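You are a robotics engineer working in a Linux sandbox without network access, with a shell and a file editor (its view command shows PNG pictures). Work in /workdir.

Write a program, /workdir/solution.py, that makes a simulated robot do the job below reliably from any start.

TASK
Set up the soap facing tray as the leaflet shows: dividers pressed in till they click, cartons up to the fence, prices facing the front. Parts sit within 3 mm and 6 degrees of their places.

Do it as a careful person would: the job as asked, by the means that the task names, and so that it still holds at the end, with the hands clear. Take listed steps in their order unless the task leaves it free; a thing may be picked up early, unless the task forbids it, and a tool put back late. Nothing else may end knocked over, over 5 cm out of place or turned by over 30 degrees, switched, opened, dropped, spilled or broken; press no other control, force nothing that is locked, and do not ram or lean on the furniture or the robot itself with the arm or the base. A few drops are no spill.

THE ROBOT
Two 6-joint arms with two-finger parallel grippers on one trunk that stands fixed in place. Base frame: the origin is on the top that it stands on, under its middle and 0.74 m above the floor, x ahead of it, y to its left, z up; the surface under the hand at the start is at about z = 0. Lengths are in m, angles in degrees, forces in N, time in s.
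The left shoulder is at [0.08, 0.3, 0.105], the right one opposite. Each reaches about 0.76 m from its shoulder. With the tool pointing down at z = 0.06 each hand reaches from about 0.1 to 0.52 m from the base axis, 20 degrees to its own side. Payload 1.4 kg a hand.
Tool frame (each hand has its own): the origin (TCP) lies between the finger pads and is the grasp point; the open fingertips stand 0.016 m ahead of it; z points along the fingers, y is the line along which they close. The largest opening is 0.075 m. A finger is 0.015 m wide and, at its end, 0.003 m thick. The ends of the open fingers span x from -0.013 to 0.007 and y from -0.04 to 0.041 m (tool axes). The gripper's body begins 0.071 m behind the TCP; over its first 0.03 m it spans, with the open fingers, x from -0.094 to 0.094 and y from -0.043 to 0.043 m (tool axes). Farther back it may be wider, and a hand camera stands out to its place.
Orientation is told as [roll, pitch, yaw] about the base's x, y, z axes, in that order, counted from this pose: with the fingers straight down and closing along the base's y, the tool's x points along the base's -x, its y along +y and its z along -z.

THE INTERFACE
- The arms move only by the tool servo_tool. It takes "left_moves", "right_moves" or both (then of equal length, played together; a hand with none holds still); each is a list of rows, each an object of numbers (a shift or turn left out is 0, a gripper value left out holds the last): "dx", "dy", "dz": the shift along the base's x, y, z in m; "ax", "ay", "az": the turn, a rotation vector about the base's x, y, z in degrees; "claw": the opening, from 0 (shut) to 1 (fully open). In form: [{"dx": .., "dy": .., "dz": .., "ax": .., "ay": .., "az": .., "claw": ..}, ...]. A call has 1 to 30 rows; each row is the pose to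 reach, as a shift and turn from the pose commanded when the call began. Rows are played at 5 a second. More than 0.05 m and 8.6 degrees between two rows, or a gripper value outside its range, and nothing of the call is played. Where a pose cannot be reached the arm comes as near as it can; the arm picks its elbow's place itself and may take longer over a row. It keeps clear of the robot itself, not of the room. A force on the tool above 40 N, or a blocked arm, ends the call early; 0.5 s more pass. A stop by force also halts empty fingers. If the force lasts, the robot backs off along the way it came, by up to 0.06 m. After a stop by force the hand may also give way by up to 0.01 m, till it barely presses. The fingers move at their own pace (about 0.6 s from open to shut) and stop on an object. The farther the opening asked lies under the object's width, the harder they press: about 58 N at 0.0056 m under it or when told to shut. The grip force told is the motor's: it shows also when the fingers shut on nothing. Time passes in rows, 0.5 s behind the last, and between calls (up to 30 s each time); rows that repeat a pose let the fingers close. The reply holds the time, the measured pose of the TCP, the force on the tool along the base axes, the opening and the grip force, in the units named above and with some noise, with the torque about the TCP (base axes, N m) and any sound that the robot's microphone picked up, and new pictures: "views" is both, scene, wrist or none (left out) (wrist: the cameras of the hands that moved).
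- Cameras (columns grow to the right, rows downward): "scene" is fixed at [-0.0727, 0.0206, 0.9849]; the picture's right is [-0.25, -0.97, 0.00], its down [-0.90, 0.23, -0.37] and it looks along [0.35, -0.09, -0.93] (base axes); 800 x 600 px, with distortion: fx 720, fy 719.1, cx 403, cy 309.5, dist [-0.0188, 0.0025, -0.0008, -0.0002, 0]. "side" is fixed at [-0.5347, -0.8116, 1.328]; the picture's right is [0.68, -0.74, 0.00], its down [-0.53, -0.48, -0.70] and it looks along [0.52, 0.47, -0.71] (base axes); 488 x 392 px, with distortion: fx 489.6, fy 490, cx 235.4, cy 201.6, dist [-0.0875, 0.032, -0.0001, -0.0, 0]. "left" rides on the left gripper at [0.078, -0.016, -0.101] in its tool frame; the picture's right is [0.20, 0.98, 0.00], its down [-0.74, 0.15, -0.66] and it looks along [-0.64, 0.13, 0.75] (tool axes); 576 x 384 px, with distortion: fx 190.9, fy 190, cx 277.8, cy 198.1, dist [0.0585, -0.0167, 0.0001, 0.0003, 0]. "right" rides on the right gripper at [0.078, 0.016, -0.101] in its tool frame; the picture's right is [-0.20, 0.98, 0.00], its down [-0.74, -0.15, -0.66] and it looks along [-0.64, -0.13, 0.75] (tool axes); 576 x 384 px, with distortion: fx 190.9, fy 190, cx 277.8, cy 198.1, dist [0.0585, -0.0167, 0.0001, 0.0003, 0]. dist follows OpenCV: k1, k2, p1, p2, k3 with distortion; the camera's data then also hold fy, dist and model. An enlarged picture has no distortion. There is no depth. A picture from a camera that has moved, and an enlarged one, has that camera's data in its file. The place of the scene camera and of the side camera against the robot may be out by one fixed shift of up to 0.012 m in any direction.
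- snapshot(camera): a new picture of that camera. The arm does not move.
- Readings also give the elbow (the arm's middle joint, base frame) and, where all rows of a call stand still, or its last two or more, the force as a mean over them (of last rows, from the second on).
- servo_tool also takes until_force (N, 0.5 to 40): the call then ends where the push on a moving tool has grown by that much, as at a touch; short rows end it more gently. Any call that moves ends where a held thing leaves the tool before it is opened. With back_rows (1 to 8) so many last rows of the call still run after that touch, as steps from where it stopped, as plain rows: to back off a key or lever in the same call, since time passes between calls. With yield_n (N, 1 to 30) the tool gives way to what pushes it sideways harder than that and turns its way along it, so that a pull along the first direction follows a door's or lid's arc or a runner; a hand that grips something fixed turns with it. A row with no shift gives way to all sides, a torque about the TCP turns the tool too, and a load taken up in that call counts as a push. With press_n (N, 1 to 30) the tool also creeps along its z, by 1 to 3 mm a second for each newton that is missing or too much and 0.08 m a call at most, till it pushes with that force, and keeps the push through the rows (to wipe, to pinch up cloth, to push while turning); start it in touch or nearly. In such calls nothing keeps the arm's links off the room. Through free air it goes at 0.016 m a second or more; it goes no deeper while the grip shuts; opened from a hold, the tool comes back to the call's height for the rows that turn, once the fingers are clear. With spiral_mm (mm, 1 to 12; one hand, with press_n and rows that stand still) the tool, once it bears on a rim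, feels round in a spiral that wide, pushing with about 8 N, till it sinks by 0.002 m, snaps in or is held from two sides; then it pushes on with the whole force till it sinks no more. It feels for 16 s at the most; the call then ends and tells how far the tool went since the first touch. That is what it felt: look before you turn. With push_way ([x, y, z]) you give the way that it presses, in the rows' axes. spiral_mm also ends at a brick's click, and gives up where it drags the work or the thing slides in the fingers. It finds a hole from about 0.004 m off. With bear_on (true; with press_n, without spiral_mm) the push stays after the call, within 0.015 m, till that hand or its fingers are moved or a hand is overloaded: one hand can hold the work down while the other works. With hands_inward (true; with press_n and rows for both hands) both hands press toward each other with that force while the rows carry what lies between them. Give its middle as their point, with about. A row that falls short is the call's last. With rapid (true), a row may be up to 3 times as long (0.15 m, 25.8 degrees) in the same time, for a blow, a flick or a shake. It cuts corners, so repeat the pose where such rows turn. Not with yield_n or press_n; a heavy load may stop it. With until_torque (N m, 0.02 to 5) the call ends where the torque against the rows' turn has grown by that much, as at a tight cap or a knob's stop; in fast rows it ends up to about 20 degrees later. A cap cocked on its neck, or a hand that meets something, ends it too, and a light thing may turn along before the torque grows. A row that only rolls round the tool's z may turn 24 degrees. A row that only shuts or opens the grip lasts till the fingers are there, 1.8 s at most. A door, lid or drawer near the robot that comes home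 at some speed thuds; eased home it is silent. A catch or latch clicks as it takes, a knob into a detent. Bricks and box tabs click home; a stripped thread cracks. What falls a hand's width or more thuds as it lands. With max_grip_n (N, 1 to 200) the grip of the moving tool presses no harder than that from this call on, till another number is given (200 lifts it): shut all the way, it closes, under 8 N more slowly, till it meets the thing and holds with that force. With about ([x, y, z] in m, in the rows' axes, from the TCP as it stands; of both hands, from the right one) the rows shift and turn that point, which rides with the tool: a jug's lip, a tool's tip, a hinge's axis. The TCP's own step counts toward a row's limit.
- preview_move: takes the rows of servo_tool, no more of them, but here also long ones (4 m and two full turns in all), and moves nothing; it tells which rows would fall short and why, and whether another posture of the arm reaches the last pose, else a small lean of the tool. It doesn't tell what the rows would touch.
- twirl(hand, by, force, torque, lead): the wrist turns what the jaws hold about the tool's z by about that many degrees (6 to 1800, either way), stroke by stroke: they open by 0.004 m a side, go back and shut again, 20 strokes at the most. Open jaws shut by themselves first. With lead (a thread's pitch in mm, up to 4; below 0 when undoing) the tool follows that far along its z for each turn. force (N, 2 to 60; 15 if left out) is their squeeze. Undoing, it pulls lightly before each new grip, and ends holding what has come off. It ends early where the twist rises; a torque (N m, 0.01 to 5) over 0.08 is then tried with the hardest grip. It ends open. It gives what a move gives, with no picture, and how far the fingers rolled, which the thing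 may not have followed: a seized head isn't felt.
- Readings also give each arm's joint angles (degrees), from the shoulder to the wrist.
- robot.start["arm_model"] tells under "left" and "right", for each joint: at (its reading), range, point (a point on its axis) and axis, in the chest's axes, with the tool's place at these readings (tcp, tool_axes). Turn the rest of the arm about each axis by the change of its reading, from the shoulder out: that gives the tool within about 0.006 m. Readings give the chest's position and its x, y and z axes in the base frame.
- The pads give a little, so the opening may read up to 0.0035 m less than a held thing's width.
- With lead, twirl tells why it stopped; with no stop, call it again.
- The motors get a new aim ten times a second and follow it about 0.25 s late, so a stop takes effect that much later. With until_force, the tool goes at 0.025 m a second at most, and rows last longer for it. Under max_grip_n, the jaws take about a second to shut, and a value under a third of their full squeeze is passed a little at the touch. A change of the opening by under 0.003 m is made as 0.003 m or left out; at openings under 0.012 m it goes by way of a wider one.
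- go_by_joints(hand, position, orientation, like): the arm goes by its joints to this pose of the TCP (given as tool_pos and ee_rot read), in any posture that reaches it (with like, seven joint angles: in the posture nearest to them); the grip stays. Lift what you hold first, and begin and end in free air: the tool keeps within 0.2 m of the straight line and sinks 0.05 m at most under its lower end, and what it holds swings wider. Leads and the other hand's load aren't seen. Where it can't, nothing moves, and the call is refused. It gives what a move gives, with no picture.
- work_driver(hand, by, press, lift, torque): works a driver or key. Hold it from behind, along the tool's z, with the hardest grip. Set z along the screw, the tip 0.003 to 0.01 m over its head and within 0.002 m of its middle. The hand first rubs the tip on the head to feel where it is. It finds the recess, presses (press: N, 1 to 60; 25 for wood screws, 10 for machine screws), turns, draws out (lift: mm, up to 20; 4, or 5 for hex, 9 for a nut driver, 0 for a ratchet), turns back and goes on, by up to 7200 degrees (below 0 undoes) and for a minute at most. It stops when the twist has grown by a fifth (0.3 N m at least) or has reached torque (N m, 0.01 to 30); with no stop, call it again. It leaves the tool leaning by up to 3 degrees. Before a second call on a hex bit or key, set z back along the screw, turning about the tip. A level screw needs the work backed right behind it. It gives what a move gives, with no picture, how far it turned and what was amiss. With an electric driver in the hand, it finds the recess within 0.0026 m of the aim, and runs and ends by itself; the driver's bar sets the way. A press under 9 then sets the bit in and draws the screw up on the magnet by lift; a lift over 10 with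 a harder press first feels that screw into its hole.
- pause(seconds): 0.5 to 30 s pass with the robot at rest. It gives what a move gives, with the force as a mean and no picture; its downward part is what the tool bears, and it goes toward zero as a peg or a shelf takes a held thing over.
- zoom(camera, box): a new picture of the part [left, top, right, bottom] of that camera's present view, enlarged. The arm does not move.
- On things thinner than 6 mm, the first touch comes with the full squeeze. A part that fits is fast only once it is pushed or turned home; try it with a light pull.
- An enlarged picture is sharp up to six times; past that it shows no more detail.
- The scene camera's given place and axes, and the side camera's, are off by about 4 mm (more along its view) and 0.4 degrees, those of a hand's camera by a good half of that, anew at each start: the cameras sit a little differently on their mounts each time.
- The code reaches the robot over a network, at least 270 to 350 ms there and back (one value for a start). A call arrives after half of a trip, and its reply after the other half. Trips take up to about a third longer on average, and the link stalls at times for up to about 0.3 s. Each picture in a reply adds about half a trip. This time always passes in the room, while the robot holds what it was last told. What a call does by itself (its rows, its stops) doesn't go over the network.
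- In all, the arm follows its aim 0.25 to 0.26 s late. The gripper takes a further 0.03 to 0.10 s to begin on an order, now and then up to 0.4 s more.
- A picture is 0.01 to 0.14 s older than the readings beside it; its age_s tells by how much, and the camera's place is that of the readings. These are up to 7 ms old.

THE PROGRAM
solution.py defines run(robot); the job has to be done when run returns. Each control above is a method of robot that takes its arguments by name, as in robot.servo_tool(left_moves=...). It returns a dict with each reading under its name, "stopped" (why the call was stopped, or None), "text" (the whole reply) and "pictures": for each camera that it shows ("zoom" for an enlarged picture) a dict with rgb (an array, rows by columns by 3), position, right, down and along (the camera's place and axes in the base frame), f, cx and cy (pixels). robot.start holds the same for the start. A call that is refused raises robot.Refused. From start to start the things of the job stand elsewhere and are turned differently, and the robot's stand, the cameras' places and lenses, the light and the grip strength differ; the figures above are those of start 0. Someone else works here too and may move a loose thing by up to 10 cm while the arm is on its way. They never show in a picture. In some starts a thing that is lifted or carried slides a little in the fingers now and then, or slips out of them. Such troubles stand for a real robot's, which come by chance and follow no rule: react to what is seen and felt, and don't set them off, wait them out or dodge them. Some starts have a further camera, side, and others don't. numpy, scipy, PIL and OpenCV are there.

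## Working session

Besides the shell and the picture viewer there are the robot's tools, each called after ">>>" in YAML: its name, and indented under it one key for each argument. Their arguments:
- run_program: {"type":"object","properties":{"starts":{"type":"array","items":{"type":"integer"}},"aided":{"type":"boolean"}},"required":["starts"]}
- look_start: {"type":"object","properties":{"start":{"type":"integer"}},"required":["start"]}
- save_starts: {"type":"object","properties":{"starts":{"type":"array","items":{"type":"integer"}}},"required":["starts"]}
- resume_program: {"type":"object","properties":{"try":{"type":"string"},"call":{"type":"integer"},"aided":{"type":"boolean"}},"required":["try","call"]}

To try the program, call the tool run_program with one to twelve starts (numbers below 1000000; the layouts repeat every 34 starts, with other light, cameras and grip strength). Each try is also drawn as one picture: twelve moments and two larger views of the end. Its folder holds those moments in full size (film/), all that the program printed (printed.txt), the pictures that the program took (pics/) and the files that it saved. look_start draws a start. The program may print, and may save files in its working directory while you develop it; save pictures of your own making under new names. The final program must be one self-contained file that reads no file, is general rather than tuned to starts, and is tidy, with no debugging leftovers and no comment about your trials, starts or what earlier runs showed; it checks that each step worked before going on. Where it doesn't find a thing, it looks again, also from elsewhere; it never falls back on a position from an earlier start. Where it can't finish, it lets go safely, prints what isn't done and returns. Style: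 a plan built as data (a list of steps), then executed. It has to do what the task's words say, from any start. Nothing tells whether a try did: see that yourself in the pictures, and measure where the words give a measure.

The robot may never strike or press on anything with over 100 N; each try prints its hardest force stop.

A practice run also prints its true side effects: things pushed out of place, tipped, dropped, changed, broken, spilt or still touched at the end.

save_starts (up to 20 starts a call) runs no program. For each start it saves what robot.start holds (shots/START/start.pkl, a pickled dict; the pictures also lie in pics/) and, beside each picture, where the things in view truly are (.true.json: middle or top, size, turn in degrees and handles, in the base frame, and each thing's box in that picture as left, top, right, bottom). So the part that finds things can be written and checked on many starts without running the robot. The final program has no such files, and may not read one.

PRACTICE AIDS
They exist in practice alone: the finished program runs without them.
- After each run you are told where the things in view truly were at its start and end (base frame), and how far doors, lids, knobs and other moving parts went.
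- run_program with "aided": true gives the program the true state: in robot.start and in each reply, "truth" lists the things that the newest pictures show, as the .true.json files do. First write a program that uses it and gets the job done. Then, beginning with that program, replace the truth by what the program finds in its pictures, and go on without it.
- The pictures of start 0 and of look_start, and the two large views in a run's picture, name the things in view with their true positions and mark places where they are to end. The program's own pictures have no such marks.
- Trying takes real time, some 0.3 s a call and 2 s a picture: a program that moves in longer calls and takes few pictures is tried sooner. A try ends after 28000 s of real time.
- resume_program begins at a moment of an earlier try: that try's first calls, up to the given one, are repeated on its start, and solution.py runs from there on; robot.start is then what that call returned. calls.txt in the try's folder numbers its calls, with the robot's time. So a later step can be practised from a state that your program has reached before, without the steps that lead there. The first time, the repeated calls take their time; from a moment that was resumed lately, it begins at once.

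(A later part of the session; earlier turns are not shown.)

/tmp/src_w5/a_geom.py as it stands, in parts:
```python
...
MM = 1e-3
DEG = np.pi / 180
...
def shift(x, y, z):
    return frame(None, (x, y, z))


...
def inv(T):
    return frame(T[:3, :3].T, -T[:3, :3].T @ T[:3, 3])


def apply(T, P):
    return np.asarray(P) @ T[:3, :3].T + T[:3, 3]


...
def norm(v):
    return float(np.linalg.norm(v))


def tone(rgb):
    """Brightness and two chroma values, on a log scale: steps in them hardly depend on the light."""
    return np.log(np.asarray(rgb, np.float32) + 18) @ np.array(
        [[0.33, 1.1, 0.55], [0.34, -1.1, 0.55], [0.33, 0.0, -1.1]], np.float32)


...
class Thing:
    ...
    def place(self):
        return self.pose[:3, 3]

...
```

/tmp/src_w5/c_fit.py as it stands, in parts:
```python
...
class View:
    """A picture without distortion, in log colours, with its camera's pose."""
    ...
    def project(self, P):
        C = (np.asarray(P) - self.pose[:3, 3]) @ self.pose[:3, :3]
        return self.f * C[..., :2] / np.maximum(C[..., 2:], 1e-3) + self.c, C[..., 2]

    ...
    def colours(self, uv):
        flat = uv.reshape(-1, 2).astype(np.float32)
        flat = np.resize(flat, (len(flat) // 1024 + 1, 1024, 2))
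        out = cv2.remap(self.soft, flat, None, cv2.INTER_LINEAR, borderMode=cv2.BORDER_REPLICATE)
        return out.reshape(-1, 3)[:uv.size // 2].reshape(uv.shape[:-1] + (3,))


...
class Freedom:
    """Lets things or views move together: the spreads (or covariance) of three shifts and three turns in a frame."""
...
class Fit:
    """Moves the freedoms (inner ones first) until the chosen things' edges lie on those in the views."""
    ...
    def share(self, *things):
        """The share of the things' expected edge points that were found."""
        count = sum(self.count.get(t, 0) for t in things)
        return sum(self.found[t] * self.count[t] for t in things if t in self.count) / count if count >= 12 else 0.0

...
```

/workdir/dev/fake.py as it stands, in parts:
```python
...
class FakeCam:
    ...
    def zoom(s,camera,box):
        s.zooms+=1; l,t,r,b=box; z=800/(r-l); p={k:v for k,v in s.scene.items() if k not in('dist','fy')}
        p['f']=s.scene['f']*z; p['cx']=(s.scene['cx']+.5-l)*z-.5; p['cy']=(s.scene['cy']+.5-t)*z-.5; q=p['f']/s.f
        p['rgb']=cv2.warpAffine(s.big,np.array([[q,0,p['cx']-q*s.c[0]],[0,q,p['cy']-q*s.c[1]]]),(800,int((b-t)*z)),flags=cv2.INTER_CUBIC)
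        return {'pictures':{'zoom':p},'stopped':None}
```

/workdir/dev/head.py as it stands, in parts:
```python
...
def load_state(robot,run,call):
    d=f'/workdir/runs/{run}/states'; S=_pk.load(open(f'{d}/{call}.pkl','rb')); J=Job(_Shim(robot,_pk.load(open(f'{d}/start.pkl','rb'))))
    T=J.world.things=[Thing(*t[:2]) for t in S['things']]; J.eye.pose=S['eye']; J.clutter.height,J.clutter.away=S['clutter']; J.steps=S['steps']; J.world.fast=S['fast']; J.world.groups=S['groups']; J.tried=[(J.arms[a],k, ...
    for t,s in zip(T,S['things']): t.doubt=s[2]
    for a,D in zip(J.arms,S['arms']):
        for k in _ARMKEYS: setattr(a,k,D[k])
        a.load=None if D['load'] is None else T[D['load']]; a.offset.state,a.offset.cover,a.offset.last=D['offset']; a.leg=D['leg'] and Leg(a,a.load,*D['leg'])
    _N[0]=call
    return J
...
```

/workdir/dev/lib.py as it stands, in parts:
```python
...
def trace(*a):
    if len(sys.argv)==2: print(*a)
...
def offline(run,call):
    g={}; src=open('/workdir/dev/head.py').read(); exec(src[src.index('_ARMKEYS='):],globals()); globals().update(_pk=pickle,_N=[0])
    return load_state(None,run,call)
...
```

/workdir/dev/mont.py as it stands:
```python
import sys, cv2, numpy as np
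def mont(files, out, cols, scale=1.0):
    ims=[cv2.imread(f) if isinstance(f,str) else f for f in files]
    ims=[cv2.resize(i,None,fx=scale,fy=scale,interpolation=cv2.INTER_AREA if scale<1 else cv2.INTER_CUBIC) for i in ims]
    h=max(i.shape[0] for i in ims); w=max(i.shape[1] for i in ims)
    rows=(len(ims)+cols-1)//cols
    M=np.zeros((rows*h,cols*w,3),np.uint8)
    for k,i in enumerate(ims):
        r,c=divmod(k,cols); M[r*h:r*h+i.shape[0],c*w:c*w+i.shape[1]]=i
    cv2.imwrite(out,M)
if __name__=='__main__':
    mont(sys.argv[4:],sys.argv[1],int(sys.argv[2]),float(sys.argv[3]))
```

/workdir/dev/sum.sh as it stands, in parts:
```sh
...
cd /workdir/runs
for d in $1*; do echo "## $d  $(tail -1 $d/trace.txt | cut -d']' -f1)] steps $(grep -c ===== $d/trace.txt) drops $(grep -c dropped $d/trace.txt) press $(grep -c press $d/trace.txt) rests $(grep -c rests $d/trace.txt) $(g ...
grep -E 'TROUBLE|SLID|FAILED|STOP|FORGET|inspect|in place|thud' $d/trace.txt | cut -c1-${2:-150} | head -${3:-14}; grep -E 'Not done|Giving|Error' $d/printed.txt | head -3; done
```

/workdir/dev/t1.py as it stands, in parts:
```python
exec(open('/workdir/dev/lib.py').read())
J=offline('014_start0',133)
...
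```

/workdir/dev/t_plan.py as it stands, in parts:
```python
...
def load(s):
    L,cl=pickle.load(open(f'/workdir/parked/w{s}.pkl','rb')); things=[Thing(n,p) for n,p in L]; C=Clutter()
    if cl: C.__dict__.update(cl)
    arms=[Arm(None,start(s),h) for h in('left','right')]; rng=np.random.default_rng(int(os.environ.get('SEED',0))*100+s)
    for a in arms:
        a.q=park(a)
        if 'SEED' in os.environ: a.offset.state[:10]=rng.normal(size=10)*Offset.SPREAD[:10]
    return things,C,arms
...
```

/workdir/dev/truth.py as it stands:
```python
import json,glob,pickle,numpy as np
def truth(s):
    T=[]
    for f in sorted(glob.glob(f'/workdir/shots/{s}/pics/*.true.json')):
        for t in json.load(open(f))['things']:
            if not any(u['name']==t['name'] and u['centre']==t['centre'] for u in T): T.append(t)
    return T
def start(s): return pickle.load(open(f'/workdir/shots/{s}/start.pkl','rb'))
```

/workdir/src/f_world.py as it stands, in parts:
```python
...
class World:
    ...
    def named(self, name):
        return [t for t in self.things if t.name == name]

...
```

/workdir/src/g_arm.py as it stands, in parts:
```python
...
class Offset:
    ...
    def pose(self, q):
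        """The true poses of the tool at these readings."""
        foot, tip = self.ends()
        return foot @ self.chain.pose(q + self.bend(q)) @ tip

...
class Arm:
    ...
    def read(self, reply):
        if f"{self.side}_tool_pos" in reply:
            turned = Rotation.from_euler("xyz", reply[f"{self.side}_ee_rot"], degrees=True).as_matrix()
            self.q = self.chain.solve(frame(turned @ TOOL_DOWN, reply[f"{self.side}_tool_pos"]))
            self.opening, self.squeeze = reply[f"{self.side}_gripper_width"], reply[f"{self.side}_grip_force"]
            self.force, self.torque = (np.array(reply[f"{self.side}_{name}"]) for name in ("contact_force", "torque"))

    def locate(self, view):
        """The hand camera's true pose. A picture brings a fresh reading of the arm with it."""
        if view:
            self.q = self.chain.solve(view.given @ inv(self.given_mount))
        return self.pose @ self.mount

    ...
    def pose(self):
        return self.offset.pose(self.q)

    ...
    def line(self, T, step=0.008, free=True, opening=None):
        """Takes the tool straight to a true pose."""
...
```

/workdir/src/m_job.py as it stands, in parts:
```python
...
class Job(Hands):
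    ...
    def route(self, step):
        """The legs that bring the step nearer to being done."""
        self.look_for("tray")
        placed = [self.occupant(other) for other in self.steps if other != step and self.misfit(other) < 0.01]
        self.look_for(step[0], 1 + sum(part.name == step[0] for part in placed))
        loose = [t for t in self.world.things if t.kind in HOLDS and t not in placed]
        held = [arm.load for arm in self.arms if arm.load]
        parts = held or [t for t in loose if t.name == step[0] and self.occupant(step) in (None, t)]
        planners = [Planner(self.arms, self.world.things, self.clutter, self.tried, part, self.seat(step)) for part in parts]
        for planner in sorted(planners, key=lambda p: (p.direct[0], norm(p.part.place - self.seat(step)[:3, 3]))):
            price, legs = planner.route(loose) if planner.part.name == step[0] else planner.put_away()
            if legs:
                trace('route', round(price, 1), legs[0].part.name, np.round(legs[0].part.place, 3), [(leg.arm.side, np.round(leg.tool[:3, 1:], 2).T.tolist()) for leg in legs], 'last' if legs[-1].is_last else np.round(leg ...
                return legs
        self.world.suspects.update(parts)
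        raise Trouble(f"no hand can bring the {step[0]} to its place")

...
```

View /workdir/runs/016_start7/film.png

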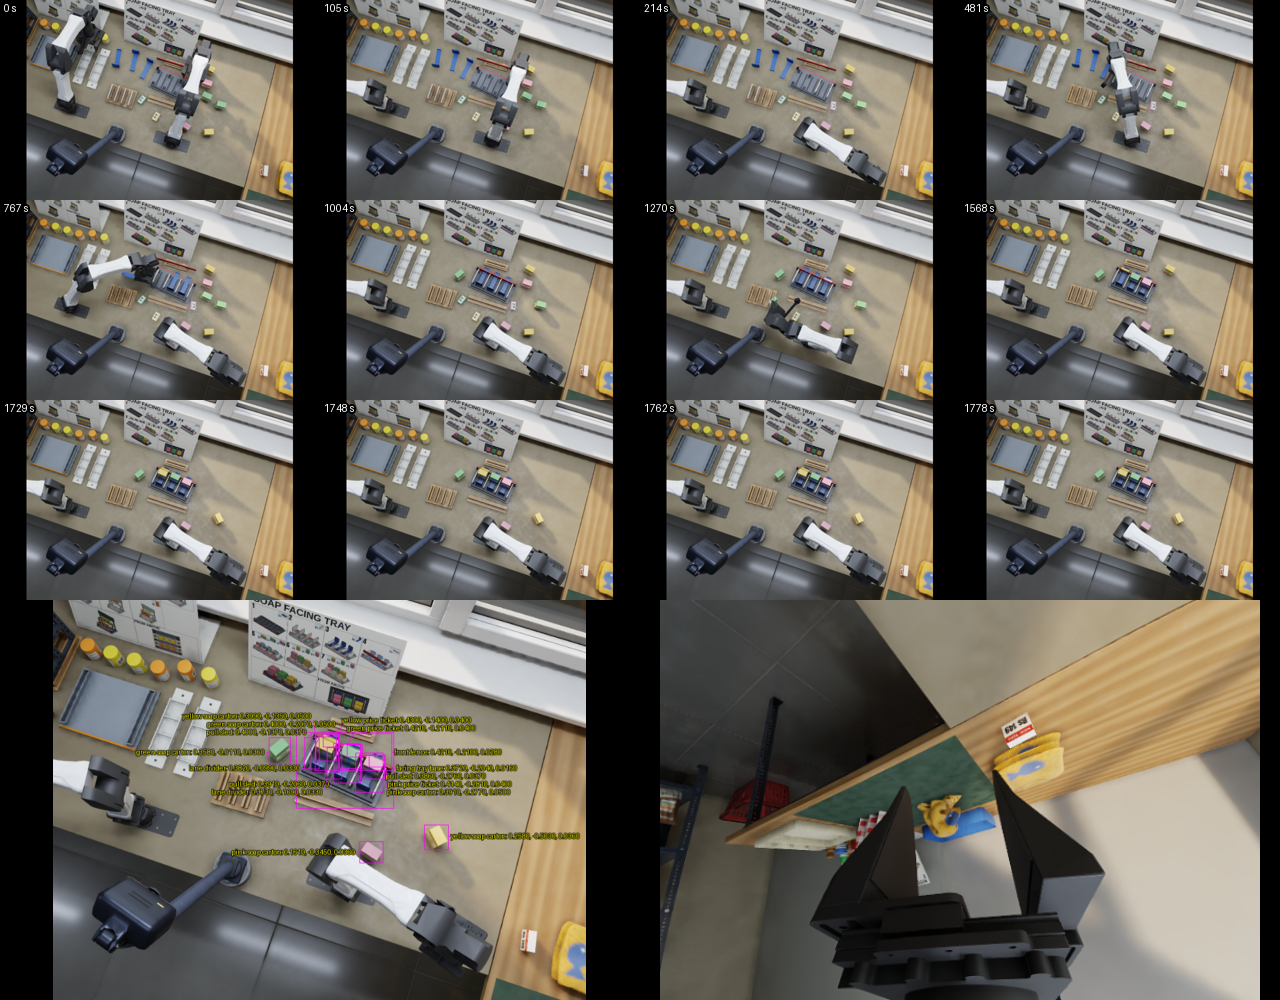

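```bash
cd /workdir/runs/016_start7; awk -F']' '{n=substr($1,2)+0} (n>=850 && n<=873)' trace.txt | grep -v trim | grep -v -E 'seated (sled|pink|green)' | sed -e 's/ hand \[[^]]*\]//' | cut -c1-190; ls pics | tail -3; ls pics | grep -c .; python ../../dev/mont.py /tmp/m.png 3 0.85 looks/0814.jpg looks/0853.jpg looks/0858.jpg ../016_start8/looks/0632.jpg ../016_start8/looks/0636.jpg ../016_start8/looks/0758.jpg
```

```text
[853]    slip? 0.38 0.73 [ 1.   0.1  3.4  0.  -1.9  0.3]
[853] SLID
[853] look r OK tic:0.91/23 car:0.68/127 div:0.94/36 div:0.68/56 tra:0.58/266 car:0.38/136 grip [ 0.6 -0.3 -0.2 -0.2  0.2 -0.1]  true [ 71.8 -18.2 139. ] tilt 2 est-true [-0.6 -1.1 -1.9]
[855] descent (0.01, 0.062) [ 0.6 -0.5  0.7 -0.7 -0.7 -3. ] [2.1 0.7 0.3]
[856] descent (0.007, 0.034) [-0.2 -1.6 -3.2 -1.2  8.   0.3] [3.6 2.4 0.8]
[857] descent (0.006, 0.008) [ 0.   0.   0.8  0.1  2.7 -0.8] [3.3 0.9 0.2]
[858]    slip? 0.5 0.66 [-1.  -0.1 -1.7  0.5 -8.5 -0.3]
[858] SLID
[858] look r OK sle:0.59/110 tic:0.00/0 div:0.74/123 div:0.72/105 tra:0.72/833 car:0.50/124 grip [ 0.5 -0.1  0.2  0.3 -0.5  0.2]  true [ 71.1 -20.3  60. ] tilt 0 est-true [-1.1 -6.2  0.1]
[866] dropped 0 0.35 [ 0.9 -0.1  1.7 15.9 -6.1 -1.1] [-2.3  0.3  2.1]
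[867] slid [  0.   -0.7   2.4  -2.4 -14.7  -1.2] [  0.   -0.7   2.4  -2.4 -14.7  -1.2]
[869] RESULT yellow carton False [ 0.  -0.7 -0.   0.   0.  -1.2]
[872]    seated tray 0.81 [-0.  0. -0.] 
[872]    seated fence 0.55 [-0.1 -0.4  0. ]  true [  0.2 -49.4  28. ] tilt 0 est-true [-0.5 -0.2 -0.5]
[872]    seated yellow carton 0.35 [ 5.2  1.5 10. ]  true [ 71.8 -18.2  50. ] tilt 0 est-true [  0.3 -15.6   0. ]
[872] FORGET yellow carton
[872]    seated yellow ticket 0.62 [0.1 0.1 0.9]  true [ 70.8 -49.5  40. ] tilt 0 est-true [-0.3 -0.4 -0. ]
[872] yellow [('carton', 0.94), ('carton', 0.93), ('carton', 0.88), ('carton', 0.6)]
998_scene.png
999_zoom.json
999_zoom.png
468
```

View /tmp/m.png

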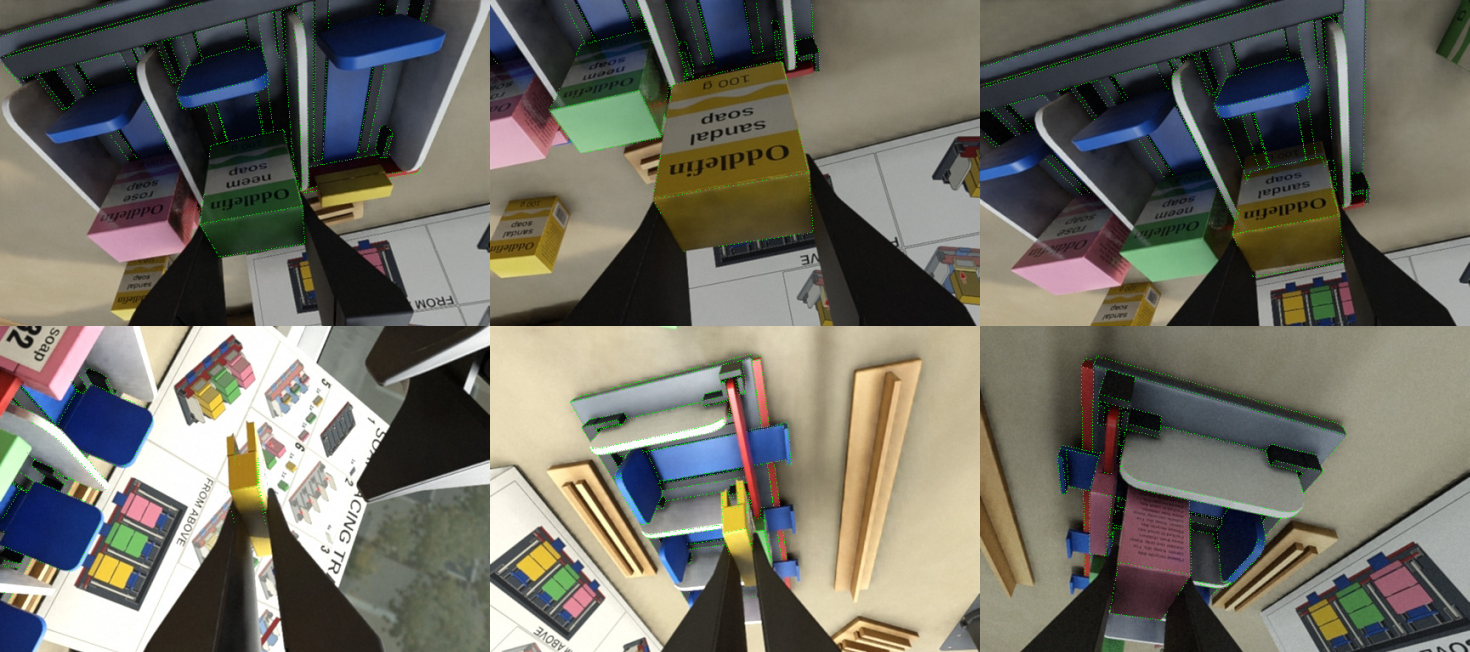

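```bash
cd /workdir; df -h . | tail -1; du -sh runs; cat > /tmp/rect.py <<'EOF'
import cv2,numpy as np
def rect(f,pts,w):
    im=cv2.imread(f); dst=np.float32([[0,0],[w*8,0],[w*8,576],[0,576]])
    out=cv2.warpPerspective(im,cv2.getPerspectiveTransform(np.float32(pts),dst),(w*8,576),flags=cv2.INTER_CUBIC)
    for z in range(-35,36,5):
        y=int((36-z)*8); cv2.line(out,(0,y),(12,y),(0,0,255),1); cv2.putText(out,str(z),(14,y+4),0,0.4,(0,0,255),1)
    return out
a=rect('runs/015_start8/looks/0948.jpg',[(244,79),(387,110),(379,303),(209,276)],50)
b=rect('runs/016_start7/looks/0853.jpg',[((808-490)/.85,175/.85),((657-490)/.85,199/.85),((669-490)/.85,82/.85),((784-490)/.85,63/.85)],50)
cv2.imwrite('/tmp/m.png',np.hstack([a,b,cv2.resize(cv2.imread('runs/016_start7/looks/0853.jpg')[180:340,0:110],None,fx=3.6,fy=3.6,interpolation=cv2.INTER_CUBIC)]))
EOF
python /tmp/rect.py; cd runs/016_start8; awk -F']' '{n=substr($1,2)+0} (n>=205 && n<=392)' trace.txt | grep -E 'dropped|pushed|route|true|SLID' | grep -v seated | sed -e 's/look.*grip/grip/' -e 's/ hand \[[^]]*\]//' | cut -c1-140
```

```text
/dev/vda        252G  3.5G   78G   5% /
1.4G	runs
[205] route 0.6 sled [0.414 0.385 0.027] [('left', [[-1.0, -0.0, -0.0], [0.0, 0.17, -0.98], [0.0, 0.05, 0.02]])] last 
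[207] look l OK sle:0.88/221 fen:0.00/9 sle:0.94/204 part [-1.4  0.3 -0.3 -0.   0.  -0.1]  true [-292.5   26.5   27. ] tilt 0 est-true [ 0.2
[209] look l OK sle:0.91/208 fen:0.93/22 sle:0.94/205 part [ 0.4 -0.1 -0.   0.  -0.  -0.1]  true [-292.5   26.5   27. ] tilt 0 est-true [ 0.
[218] SLID
[218] grip [-0.2  0.1 -0.1 -0.1  0.1 -0.4]  true [  5.6 -20.1 143. ] tilt 6 est-true [0.4 3.  3.4]
[221] grip [ 1.5  0.2  1.4  0.1 -0.6  0. ]  true [ -1.5 -24.   42. ] tilt 4 est-true [0.2 2.7 1.8]
[228] dropped 0 0.26 [-0.5 -0.4  3.4 -7.8 -0.5 -2.7] [-5.2  3.4  1. ]
[231] pushed [-0.4  0.3  3.8 -9.5  3.   0.4] [-3.2  1.  -2.4]
[233] grip [ 1.4  0.1  1.3 -0.1 -0.5  0.1]  true [  0.5 -24.   45. ] tilt 4 est-true [0.1 2.  1.5]
[235] dropped 1 0.22 [ 0.  -0.2  2.9 -0.1 -3.  -3.1] [-3.7  3.4  1.4]
[238] pushed [ 0.6  0.4  3.8 -0.2  0.5 -3.1] [-5.5  2.7 -1.7]
[240] grip [ 1.8  0.1  1.1  0.  -0.1  0.1]  true [  0.5 -22.   44. ] tilt 4 est-true [-0.   1.9  1.7]
[249] dropped 2 0.37 [ 0.6 -1.2  2.9  3.4  8.1  1. ] [-2.   1.3  1.6]
[252] pushed [ 1.2 -0.1  3.5 -0.1  9.8  3.6] [ 0.6 -2.  -0.4]
[254] grip [ 1.6  0.2  1.3 -0.  -0.5  0.1]  true [  0.5 -21.   45. ] tilt 4 est-true [0.5 2.4 1.2]
[264] dropped 3 1.04 [ 0.3 -0.3  2.1  9.6 10.2  3.8] [-7.7  4.6 -0.6]
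[267] pushed [-0.4 -1.4  2.4  8.  11.9 -0.1] [-0.2  0.2 -1.1]
[269] grip [ 1.8  0.2  1.4  0.1 -0.4  0.2]  true [  1.5 -21.   46. ] tilt 3 est-true [-0.   2.4  1.2]
[279] dropped 4 0.32 [-0.7  0.1  1.1  6.9 27.2  0. ] [-7.   3.2 -1.3]
[287] route 0.8 sled [0.528 0.475 0.027] [('left', [[-0.0, -1.0, -0.0], [0.17, 0.0, -0.98], [-0.0, 0.05, 0.02]])] last 
[290] look l OK sle:0.94/228 part [-0.7 -0.1 -0.   0.  -0.1 -0.1]  true [-379.9  143.5   27. ] tilt 0 est-true [ 0.9  1.  -0. ]
[292] look l OK sle:0.91/267 part [ 0.2  0.5  0.   0.  -0.   0.2]  true [-379.9  143.5   27. ] tilt 0 est-true [0.4 1.3 0. ]
[299] grip [ 1.9 -0.4  1.1  0.3  0.3  0.2]  true [-71.5 -22.4 127. ] tilt 1 est-true [0.6 1.7 1.5]
[302] grip [ 1.7 -0.4  0.8  0.6  0.4 -0.1]  true [-69.5 -23.5  46. ] tilt 1 est-true [-0.2  1.3  1.3]
[312] dropped 0 0.71 [ 1.9 -0.6  2.3  5.6  8.  -3. ] [-2.4 -0.1  2.2]
[315] pushed [ 2.7  0.   3.7  3.8  9.7 -1.5] [-5.6  0.4 -0.6]
[317] grip [ 1.7 -0.3  0.8  0.5  0.4 -0.1]  true [-68.4 -17.5  44. ] tilt 1 est-true [-0.1  1.2  1.8]
[328] dropped 1 0.65 [ 1.9 -0.6  3.4  9.1 37.8  2.6] [-4.5  1.3  1.3]
[331] pushed [ 2.2 -1.7  4.2  9.2 39.5  0.6] [-5.4  0.7 -2.2]
[333] grip [ 1.8 -0.2  0.7  0.6  0.3 -0.1]  true [-68.4 -17.5  43. ] tilt 2 est-true [-0.3  1.1  1.5]
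[345] dropped 2 0.99 [ 2.3 -0.8  2.2 -0.2  8.9 -2.9] [-3.3  0.4  1.2]
[348] pushed [ 2.6 -0.2  2.8 -0.2 10.6 -1.5] [-1.7  0.1 -1.5]
[350] grip [ 1.7 -0.2  0.7  0.6  0.4 -0.1]  true [-68.4 -18.5  44. ] tilt 1 est-true [-0.4  1.2  2.1]
[359] dropped 3 0.25 [ 0.  -0.3  2.3  5.7 22.1  0.6] [-5.4  1.2 -0.3]
[362] pushed [ 0.4 -0.1  3.2  3.9 22.1  2.3] [ 1.  -0.1  0.4]
[364] grip [ 1.7 -0.3  0.7  0.6  0.4 -0.2]  true [-69.5 -21.5  45. ] tilt 1 est-true [-0.1  1.3  2.2]
[374] dropped 4 0.23 [-0.1 -0.3  2.9 17.6 27.8  0.8] [-4.5  1.   0.3]
[377] pushed [-0.  -1.   3.4 15.9 27.8  0.8] [-2.7  0.4 -1.6]
[379] grip [ 1.7 -0.3  0.7  0.6  0.4 -0.2]  true [-69.5 -21.5  45. ] tilt 2 est-true [0.4 0.8 1.7]
[389] dropped 5 0.13 [0.4 0.6 2.  1.7 7.4 0.4] [-3.9  0.9  1. ]
```

View /tmp/m.png

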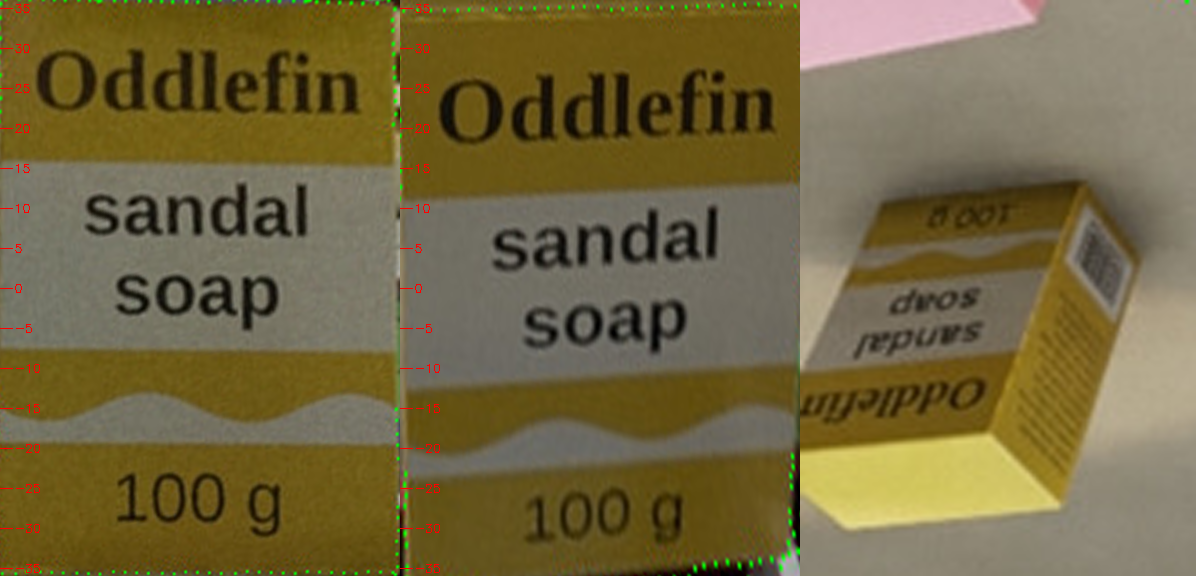

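```bash
cd /workdir; ls runs/016_start8/pics | head -12 | tr '\n' ' '; cat runs/016_start8/pics/$(ls runs/016_start8/pics | grep zoom.json | tail -1); cat > dev/t_print.py <<'EOF'
import sys; sys.argv+=['q','q']
exec(open('/workdir/dev/lib.py').read())
import os,re
tiles=[];prof=[]
for run in ('016_start8','016_start7','015_start0'):
    d=f'/workdir/runs/{run}'; L=open(d+'/trace.txt').read().split('\n')
    for i,l in enumerate(L):
        if ' route ' in l and 'carton' in l and 'in place' not in l:
            call=int(l[1:l.index(']')]); J=offline(run,call)
            name=' '.join(l.split()[3:5]); at=np.array(l[l.index('[',3)+1:l.index(']',8)].split(),float)
            part=min(J.world.named(name),key=lambda t:norm(t.place-at))
            if part.place[2]>0.04: continue
            lk=[m for m in L[i:i+8] if ' look ' in m]
            if not lk: continue
            n=int(lk[0][1:lk[0].index(']')]); arm=J.arms[lk[0].split()[2]=='r']
            f=[f for f in glob.glob(d+'/pics/*zoom.json') if int(os.path.basename(f).split('_')[0])==n]
            if not f: print('no',n); continue
            P=json.load(open(f[0])); P['rgb']=cv2.imread(f[0][:-4]+'png')[...,::-1].copy()
            v=View(P); v.pose=arm.locate(v)
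            for s in (4,1):
                fit=Fit([v],[part],[part],[Freedom([part],shift(*part.place),np.array([1*MM]*3+[0.5*DEG]*3)*s)],tries=10)
            e=apply(inv(part.pose),v.pose[:3,3]); sy=np.sign(e[1]); sx=np.sign(e[0])
            z=np.arange(38,-38,-0.25)
            g=lambda x,y:v.colours(v.project(apply(part.pose,np.stack(np.broadcast_arrays(x,y,z[:,None]),-1)*MM))[0])
            im=g(np.arange(-27,27,.25)[None]*-sy,sy*15.0) if abs(e[1])>abs(e[0]) else g(sx*25.0,np.arange(-27,27,.25)[None]*sx)
            im=np.ascontiguousarray(np.clip(im[...,::-1]*1.4,0,255).astype(np.uint8))
            for zz in range(-35,36,5): cv2.line(im,(0,int((38-zz)*4)),(6+6*(zz%10==0),int((38-zz)*4)),(0,0,255),1)
            tiles.append(im)
            if abs(e[1])>abs(e[0]):
                t=tone(g(np.r_[-23:-19,20:24][None]*1.0,sy*15.0)).mean(1); s=np.linalg.norm(t[2:]-t[:-2],axis=1); zz=z[1:-1]
                print(run,n,round(fit.share(part),2),[zz[(zz>a)&(zz<b)][s[(zz>a)&(zz<b)].argmax()] for a,b in ((11,18),(-12,-6),(-23,-18.5))])
tiles=tiles[:14]; tiles+=[tiles[0]*0]*(-len(tiles)%7)
cv2.imwrite('/tmp/m.png',np.vstack([np.hstack(tiles[k:k+7]) for k in range(0,len(tiles),7)]))
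EOF
OMP_NUM_THREADS=1 python dev/t_print.py
```

```text
000_left.json 000_left.png 000_right.json 000_right.png 000_scene.json 000_scene.png 000_side.json 000_side.png 002_zoom.json 002_zoom.png 006_zoom.json 006_zoom.png {"position": [0.2802, 0.1062, 0.1176], "right": [0.1814, 0.9664, 0.1823], "down": [0.1027, -0.203, 0.9738], "along": [0.9781, -0.1579, -0.136], "f": 191.0, "cx": 275.7, "cy": 199.3, "age_s": 0.04}no 743
no 776
no 806
no 882
no 954
no 797
no 844
no 876
no 906
no 935
no 978
no 1050
no 1075
```

```bash
cd /workdir; ls runs/016_start8/pics | grep json | sed -n '1,40p' | tr '\n' ' '; grep -E '^[0-9]+ (zoom|snapshot)' runs/016_start8/texts.txt | cut -d' ' -f1,2 | head -30 | tr '\n' ','; ls runs/016_start8/pics | grep json | sort -n | tail -3
```

```text
000_left.json 000_right.json 000_scene.json 000_side.json 002_zoom.json 006_zoom.json 009_scene.json 010_zoom.json 011_zoom.json 012_zoom.json 013_zoom.json 014_zoom.json 016_zoom.json 017_zoom.json 018_zoom.json 021_zoom.json 023_zoom.json 026_zoom.json 033_zoom.json 035_zoom.json 038_zoom.json 042_scene.json 045_zoom.json 047_zoom.json 060_zoom.json 064_zoom.json 090_scene.json 092_zoom.json 095_zoom.json 1005_scene.json 1006_zoom.json 1008_zoom.json 1010_zoom.json 1017_zoom.json 1022_zoom.json 103_zoom.json 1044_scene.json 1045_zoom.json 107_zoom.json 130_scene.json 2 zoom,5 zoom,7 snapshot,8 zoom,9 zoom,10 zoom,11 zoom,12 zoom,13 zoom,14 zoom,15 zoom,17 zoom,19 zoom,21 zoom,26 zoom,28 zoom,30 zoom,33 snapshot,35 zoom,37 zoom,47 zoom,50 zoom,71 snapshot,73 zoom,75 zoom,82 zoom,85 zoom,105 snapshot,107 zoom,109 zoom,1022_zoom.json
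1044_scene.json
1045_zoom.json
```

```bash
cd /workdir; cat >> dev/lib.py <<'EOF'
import os
def picture_of(run,call):
    d=f'/workdir/runs/{run}'; calls=[int(l.split()[0]) for l in open(d+'/texts.txt') if l.split()[1] in('zoom','snapshot')]
    files=sorted((f for f in glob.glob(d+'/pics/*.json') if not os.path.basename(f).startswith('000')),key=lambda f:int(os.path.basename(f).split('_')[0]))
    f=files[calls.index(call)]; P=json.load(open(f)); P['rgb']=cv2.imread(f[:-4]+'png')[...,::-1].copy(); return P
EOF
python - <<'EOF'
s=open('/workdir/dev/t_print.py').read()
i=s.index("            f=[f for f in glob"); j=s.index("            v=View(P)")
open('/workdir/dev/t_print.py','w').write(s[:i]+"            P=picture_of(run,n)\n"+s[j:])
EOF
OMP_NUM_THREADS=1 python dev/t_print.py
```

```text
016_start8 776 0.79 [np.float64(14.25), np.float64(-10.0), np.float64(-21.75)]
016_start8 806 0.56 [np.float64(15.25), np.float64(-9.0), np.float64(-20.75)]
016_start8 882 0.78 [np.float64(14.5), np.float64(-9.75), np.float64(-21.5)]
016_start8 916 0.42 [np.float64(14.5), np.float64(-10.25), np.float64(-22.5)]
016_start8 954 0.47 [np.float64(15.0), np.float64(-9.25), np.float64(-21.0)]
016_start7 539 0.84 [np.float64(14.0), np.float64(-10.25), np.float64(-21.75)]
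016_start7 768 0.95 [np.float64(14.5), np.float64(-8.75), np.float64(-19.75)]
016_start7 797 0.94 [np.float64(14.5), np.float64(-8.75), np.float64(-20.0)]
016_start7 844 0.44 [np.float64(14.25), np.float64(-10.5), np.float64(-22.25)]
016_start7 876 0.77 [np.float64(14.5), np.float64(-10.0), np.float64(-21.75)]
015_start0 906 0.93 [np.float64(14.0), np.float64(-9.75), np.float64(-21.5)]
015_start0 935 0.99 [np.float64(13.75), np.float64(-10.0), np.float64(-21.5)]
015_start0 978 0.99 [np.float64(14.0), np.float64(-10.0), np.float64(-21.25)]
015_start0 1020 0.97 [np.float64(14.0), np.float64(-10.0), np.float64(-21.75)]
015_start0 1050 0.91 [np.float64(14.0), np.float64(-11.25), np.float64(-22.75)]
015_start0 1075 0.98 [np.float64(14.0), np.float64(-10.0), np.float64(-21.5)]
```

View /tmp/m.png

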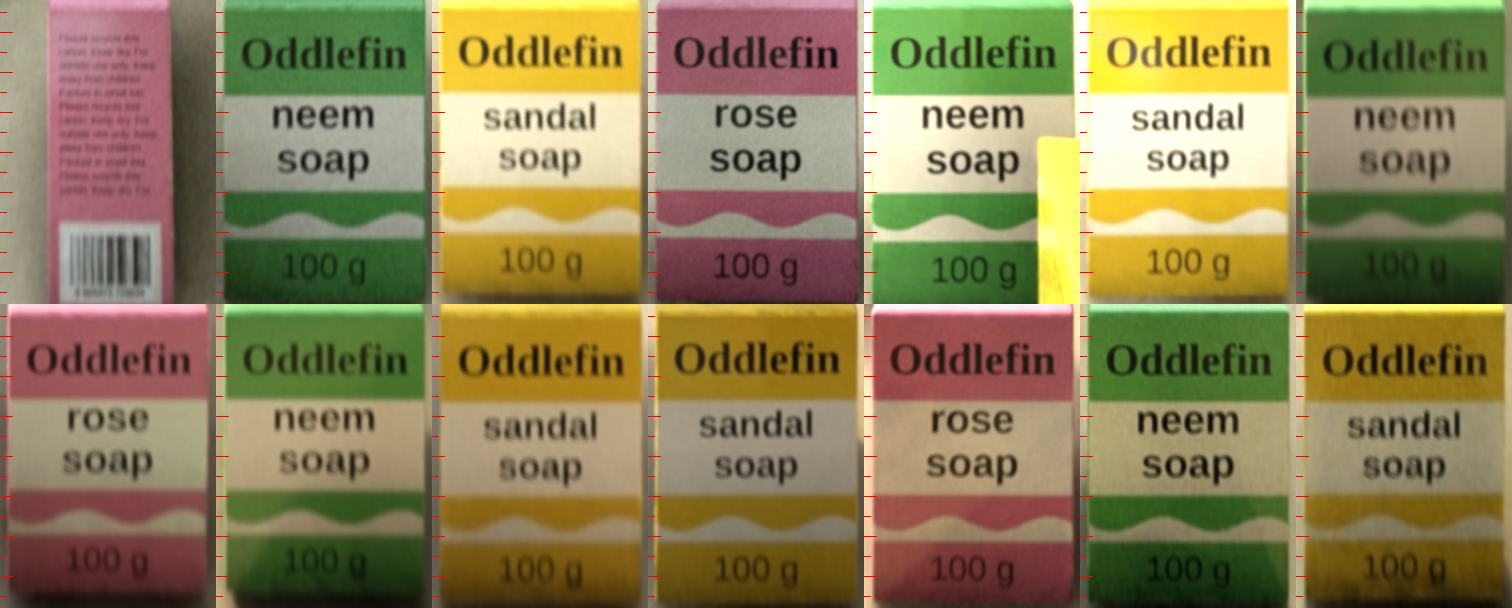

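```bash
cd /workdir/runs/016_start8; awk -F']' '{n=substr($1,2)+0} (n>=727 && n<=733) || (n>=845 && n<=852)' trace.txt | grep -E 'trim|slid|closed' | cut -c1-130; grep 'seated sled' trace.txt | awk -F']' '{n=substr($1,2)+0} n<610' | grep -E 'true \[ *-?[0-9]\.' | cut -c1-120;  awk -F']' '{n=substr($1,2)+0} (n>=500 && n<=578)' trace.txt | grep -E 'route|drop|push|down' | cut -c1-200; grep -E 'slip' trace.txt | awk '{ if ($4-$3>0.12) print }' | cut -c1-100
```

```text
[727] closed 0.0097 0.010400000000000001
[728]    trim False 4.45 [0.   0.   0.   0.68 0.85 0.  ] [ 46.65  31.4   78.43  61.12  83.13 -42.39]
[729]    trim False 3.44 [0.   0.   0.   0.54 0.63 0.  ] [ 46.78  31.33  78.49  61.22  83.62 -42.38]
[730]    trim False 2.39 [0.   0.   0.   0.43 0.37 0.  ] [ 46.69  31.28  78.58  61.25  83.69 -42.38]
[731]    trim False 1.95 [0.   0.   0.   0.35 0.3  0.  ] [ 46.69  31.27  78.58  61.33  83.77 -42.3 ]
[732]    trim False 1.86 [0.   0.   0.   0.33 0.28 0.  ] [ 46.68  31.26  78.61  61.32  83.77 -42.3 ]
[733]    trim False 2.03 [0.   0.   0.   0.26 0.46 0.  ] [ 46.77  31.17  78.73  61.27  83.77 -42.31]
[733] slid [ 4.5 -0.   0.   3.5 -1.7 -1.8] [ 2.2 -0.4  0.3  9.   8.7 -1.1]
[845]    trim False 0.89 [ 0.    0.    0.    0.   -0.26 -1.01] [ 41.29  26.51  81.17  56.86  74.7  -46.4 ]
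[846] closed 0.0298 0.03
[847]    trim False 2.68 [ 0.    0.    0.   -0.44 -0.35  0.33] [ 41.22  26.47  81.15  56.84  74.63 -46.63]
[848]    trim False 2.22 [ 0.    0.    0.   -0.35 -0.32  0.  ] [ 41.2   26.31  81.41  56.52  74.56 -46.31]
[849]    trim False 2.32 [ 0.    0.    0.   -0.35 -0.36  0.  ] [ 41.18  26.31  81.41  56.52  74.55 -46.33]
[850]    trim False 2.32 [ 0.    0.    0.   -0.35 -0.36  0.  ] [ 41.18  26.31  81.41  56.52  74.55 -46.33]
[851]    trim False 2.32 [ 0.    0.    0.   -0.35 -0.36  0.  ] [ 41.18  26.31  81.41  56.52  74.55 -46.33]
[852]    trim False 2.32 [ 0.    0.    0.   -0.36 -0.34  0.  ] [ 41.19  26.3   81.44  56.51  74.55 -46.32]
[852] slid [ 2.6  0.3  0.2  0.6 -2.  -3.7] [2.4 0.4 0.2 0.6 1.4 1.5]
[205]    seated sled 0.54 [-1.3 -0.2 -6.5]  true [ 69.5 -23.5  37. ] tilt 0 est-true [0.7 1.  0. ]
[287]    seated sled 0.56 [0.  0.  0.7]  true [ 69.5 -23.5  37. ] tilt 0 est-true [0.7 1.  0. ]
[287]    seated sled 0.69 [-1.2  0.2 -0. ]  true [ -0.5 -24.   37. ] tilt 0 est-true [ 0.3  1.2 -0. ]
[396]    seated sled 0.74 [-0.9  0.3  1.3]  true [-70.5 -22.4  37. ] tilt 0 est-true [0.2 0.9 0. ]
[396]    seated sled 0.47 [ 0.  -0.1 -0.7]  true [ 69.5 -23.6  37. ] tilt 0 est-true [0.7 1.  0. ]
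[396]    seated sled 0.81 [ 0.  -0.2 -5.9]  true [ -0.5 -24.   37. ] tilt 0 est-true [ 0.4  1.2 -0. ]
[428]    seated sled 0.74 [-0.1  0.1 -0.7]  true [-70.5 -22.4  37. ] tilt 0 est-true [0.2 0.8 0. ]
[428]    seated sled 0.54 [-0.1  0.1  1.3]  true [ 69.5 -23.6  37. ] tilt 0 est-true [0.7 0.9 0. ]
[428]    seated sled 0.62 [-0.1  0.2  4.1]  true [ -0.5 -24.   37. ] tilt 0 est-true [ 0.3  1.1 -0. ]
[499]    seated sled 0.74 [ 0.  -0.   0.6]  true [-70.5 -22.4  37. ] tilt 0 est-true [0.2 0.9 0. ]
[499]    seated sled 0.46 [ 0.1 -0.  -0.8]  true [ 69.5 -23.6  37. ] tilt 0 est-true [0.7 1.  0. ]
[499]    seated sled 0.8 [ 0.1 -0.2 -4.1]  true [ -0.5 -24.   37. ] tilt 0 est-true [ 0.4  1.3 -0. ]
[580]    seated sled 0.73 [-0.1  0.1 -0.6]  true [-70.5 -22.4  37. ] tilt 0 est-true [0.1 0.8 0. ]
[580]    seated sled 0.53 [-0.2  0.1  0.7]  true [ 69.5 -23.5  37. ] tilt 0 est-true [0.6 0.8 0. ]
[580]    seated sled 0.59 [-0.3  0.1  4.5]  true [ -0.5 -24.   37. ] tilt 0 est-true [ 0.3  1.  -0. ]
[600]    seated sled 0.71 [-0.  -0.   0.7]  true [-70.5 -22.4  37. ] tilt 0 est-true [0.1 0.7 0. ]
[600]    seated sled 0.52 [-0.  -0.1 -3. ]  true [ 69.5 -23.6  37. ] tilt 0 est-true [0.7 0.8 0. ]
[600]    seated sled 0.57 [-0.1 -0.4 -0.4]  true [  0.5 -22.   37. ] tilt 0 est-true [-0.1  0.4 -0. ]
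[536] dropped 0 0.39 [ 1.   1.1 13.8  0.6  6.6  0.9] [-3.4 -4.3 -0.6]
[539] pushed [ 1.4  1.9 14.7  5.6  4.8  0.3] [0.3 1.  0.1]
[545] dropped 1 0.45 [ 0.7  0.8 14.3 -2.9  4.3  1.6] [-0.2 -0.4  2.6]
[548] pushed [ 0.8  1.6 18.  -1.   7.5  1. ] [5.2 4.5 1.5]
[557] dropped 2 0.26 [  1.    0.3  14.4 -27.3  15.6   1. ] [-4.  -3.1  0.6]
[560] pushed [  1.3   0.4  15.2 -18.6  15.3   1.1] [4.5 5.5 2. ]
[565] dropped 3 0.47 [ -0.3   0.4  10.9 -22.   21.3  -5.6] [-3.8 -5.6 -2.1]
[569] pushed [  0.5  -0.2   7.4 -39.   25.2  -1.2] [-2.  -2.5 -1.9]
[572] down [-0.6 -0.2  0.7  4.9  2.2  0.5] [-1.  -0.7  0.8]
[218]    slip? 0.5 0.77 [-2.4 -0.2 -1.7 -0.1  4.2 -0.8]
[452]    slip? 0.42 0.64 [-2.1  0.1  3.2 -0.6 -0.9  0.9]
[459]    slip? 0.36 0.57 [ 1.8 -0.4 -3.   0.2  0.2 -0.2]
[632]    slip? 0.29 0.52 [ -1.7  -0.9  -4.3   0.5 -15.7   0.2]
[636]    slip? 0.59 0.8 [-0.4  0.1  3.5  0.1  6.2 -0.1]
[682]    slip? 0.51 0.81 [ 1.5 -0.2  5.   0.2 -2.8 -0.1]
[697]    slip? 0.66 0.8 [-0.2  0.3  1.3 -0.2  6.4 -0.1]
[793]    slip? 0.7 0.91 [ 1.4 -0.1 -1.3 -0.1  1.4 -0.1]
[823]    slip? 0.44 0.63 [ 1.9 -0.2  1.  -0.1 -2.9  0. ]
[968]    slip? 0.64 0.97 [ 1.7 -0.1 -1.1 -0.1 -1.7  0.1]
```

```bash
cd /workdir/runs/016_start8; awk '$1>=535 && $1<=572' texts.txt | grep servo | sed -E 's/^([0-9]+) servo_tool \{.(left|right)_moves.: ([0-9]+)\}.*right_tool_pos: (\[[^]]*\]).*right_ee_rot: (\[[^]]*\]).*right_contact_force: (\[[^]]*\]).*right_joint angles: (\[[^]]*\]).*/\1 \2 \3 \4 \5 \6 \7/' | cut -c1-140 | sed -n '1,6p;9,15p;27,34p'; awk -F']' '{n=substr($1,2)+0} (n>=520 && n<=565)' trace.txt | grep -E 'true' | sed -e 's/.*grip/grip/'; python ../../dev/mont.py /tmp/m.png 2 1.2 looks/0531.jpg looks/0550.jpg
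```

```text
535 right 5 [0.3475, 0.0821, 0.0885] [-0.2, -21.8, 87.9] [2.6, 3.7, 0.7] [51.6, 39.2, 0.0, 60.1, 62.8, 77.5, -34.3]
536 right 9 [0.3485, 0.083, 0.0797] [0.4, -21.0, 87.7] [-3.4, -4.3, -0.6] [51.6, 40.6, 0.0, 59.6, 62.9, 77.5, -34.3]
537 right 4 [0.3478, 0.0827, 0.0783] [0.5, -20.8, 87.8] [0.6, 1.1, 10.3] [51.6, 40.7, 0.0, 59.7, 62.9, 77.5, -34.4]
538 right 3 [0.3486, 0.0836, 0.0805] [0.3, -21.2, 87.8] [-0.6, -1.3, -2.5] [51.6, 40.5, 0.0, 59.5, 62.8, 77.4, -34.3]
539 right 1 [0.3489, 0.0837, 0.0806] [0.3, -21.3, 87.7] [0.3, 1.0, 0.1] [51.6, 40.5, 0.0, 59.5, 62.7, 77.4, -34.3]
540 right 6 [0.3488, 0.0847, 0.0857] [-0.2, -22.0, 88.0] [0.4, 0.6, -1.8] [51.7, 39.7, 0.0, 59.9, 62.3, 77.4, -34.3]
544 right 2 [0.3475, 0.0829, 0.0876] [-0.5, -21.5, 88.3] [-2.9, -4.7, -2.7] [51.8, 39.4, 0.0, 59.8, 62.9, 77.9, -34.4]
545 right 8 [0.3475, 0.0832, 0.0804] [0.1, -20.8, 88.1] [-0.2, -0.4, 2.6] [51.8, 40.5, 0.0, 59.6, 62.9, 77.8, -34.5]
546 right 4 [0.3469, 0.0838, 0.0789] [0.4, -20.4, 88.1] [2.2, 0.8, 9.2] [51.9, 41.0, 0.0, 58.9, 63.5, 77.8, -34.5]
547 right 3 [0.3475, 0.084, 0.082] [0.4, -20.8, 88.0] [6.1, 5.7, 3.3] [51.8, 40.8, 0.0, 58.6, 63.8, 77.6, -34.4]
548 right 1 [0.3477, 0.0839, 0.0841] [0.3, -20.9, 88.0] [5.2, 4.5, 1.5] [51.8, 40.8, 0.0, 58.1, 64.2, 77.6, -34.5]
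549 right 5 [0.3475, 0.0832, 0.0887] [0.2, -21.1, 88.1] [3.3, 2.4, 0.1] [51.7, 40.5, 0.0, 57.7, 64.7, 77.5, -34.5]
551 right 5 [0.347, 0.0832, 0.0892] [-0.6, -20.5, 88.5] [1.3, 0.5, -0.2] [52.1, 40.5, 0.0, 57.5, 65.0, 78.5, -34.6]
564 right 2 [0.3465, 0.0835, 0.0866] [0.1, -20.5, 87.7] [-0.3, 0.3, -0.9] [52.0, 40.9, 0.0, 57.4, 64.9, 78.1, -34.0]
565 right 8 [0.3467, 0.0831, 0.0766] [0.8, -19.5, 87.5] [-3.8, -5.6, -2.1] [52.0, 42.0, 0.0, 57.6, 64.7, 78.2, -34.0]
566 right 4 [0.3468, 0.0807, 0.065] [1.4, -18.1, 87.5] [3.3, 3.6, 5.6] [51.9, 43.2, 0.0, 58.0, 64.7, 78.4, -34.3]
567 right 3 [0.3473, 0.0832, 0.0729] [1.0, -18.6, 87.7] [3.4, 3.0, 1.5] [52.1, 43.3, 0.0, 56.1, 65.9, 78.5, -34.3]
568 right 3 [0.3475, 0.083, 0.073] [1.0, -18.5, 87.7] [-0.3, -1.4, -1.8] [52.0, 43.3, 0.0, 56.1, 65.9, 78.5, -34.3]
569 right 1 [0.3476, 0.0829, 0.0731] [1.0, -18.5, 87.7] [-2.0, -2.5, -1.9] [52.0, 43.3, 0.0, 56.1, 65.9, 78.5, -34.3]
570 right 5 [0.3475, 0.0814, 0.0699] [-0.7, -21.2, 88.2] [4.1, 5.2, 1.3] [51.8, 39.0, 0.0, 64.5, 58.7, 78.2, -34.3]
571 right 2 [0.3464, 0.0823, 0.0699] [-0.5, -21.4, 88.3] [1.4, 2.5, 0.5] [51.9, 39.0, 0.0, 64.5, 58.7, 77.9, -34.4]
grip [ 1.1 -0.4  0.5  0.1 -0.1 -0.4]  true [-35.2 -52.2 123. ] tilt 60 est-true [0.3 1.5 0.7]
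grip [ 0.1 -0.5  0.1  0.3 -0.  -0.1]  true [  0.9 -48.  120. ] tilt 1 est-true [-2.1  1.1  0.6]
grip [ 1.7 -0.4  0.6  0.1 -0.  -0.3]  true [  2.9 -51.1  59. ] tilt 1 est-true [-0.5  1.3 -0.6]
grip [ 1.6 -0.4  0.6  0.1 -0.  -0.2]  true [ -2.1 -48.   60. ] tilt 1 est-true [-0.6  0.7 -0.3]
grip [ 1.6 -0.3  0.7 -0.1 -0.  -0.2]  true [ -0.1 -49.   63. ] tilt 1 est-true [-0.7  0.6 -0.4]
grip [ 1.5 -0.4  0.6 -0.1 -0.1 -0.1]  true [ -1.1 -49.   65. ] tilt 1 est-true [-0.4  1.  -0.7]
```

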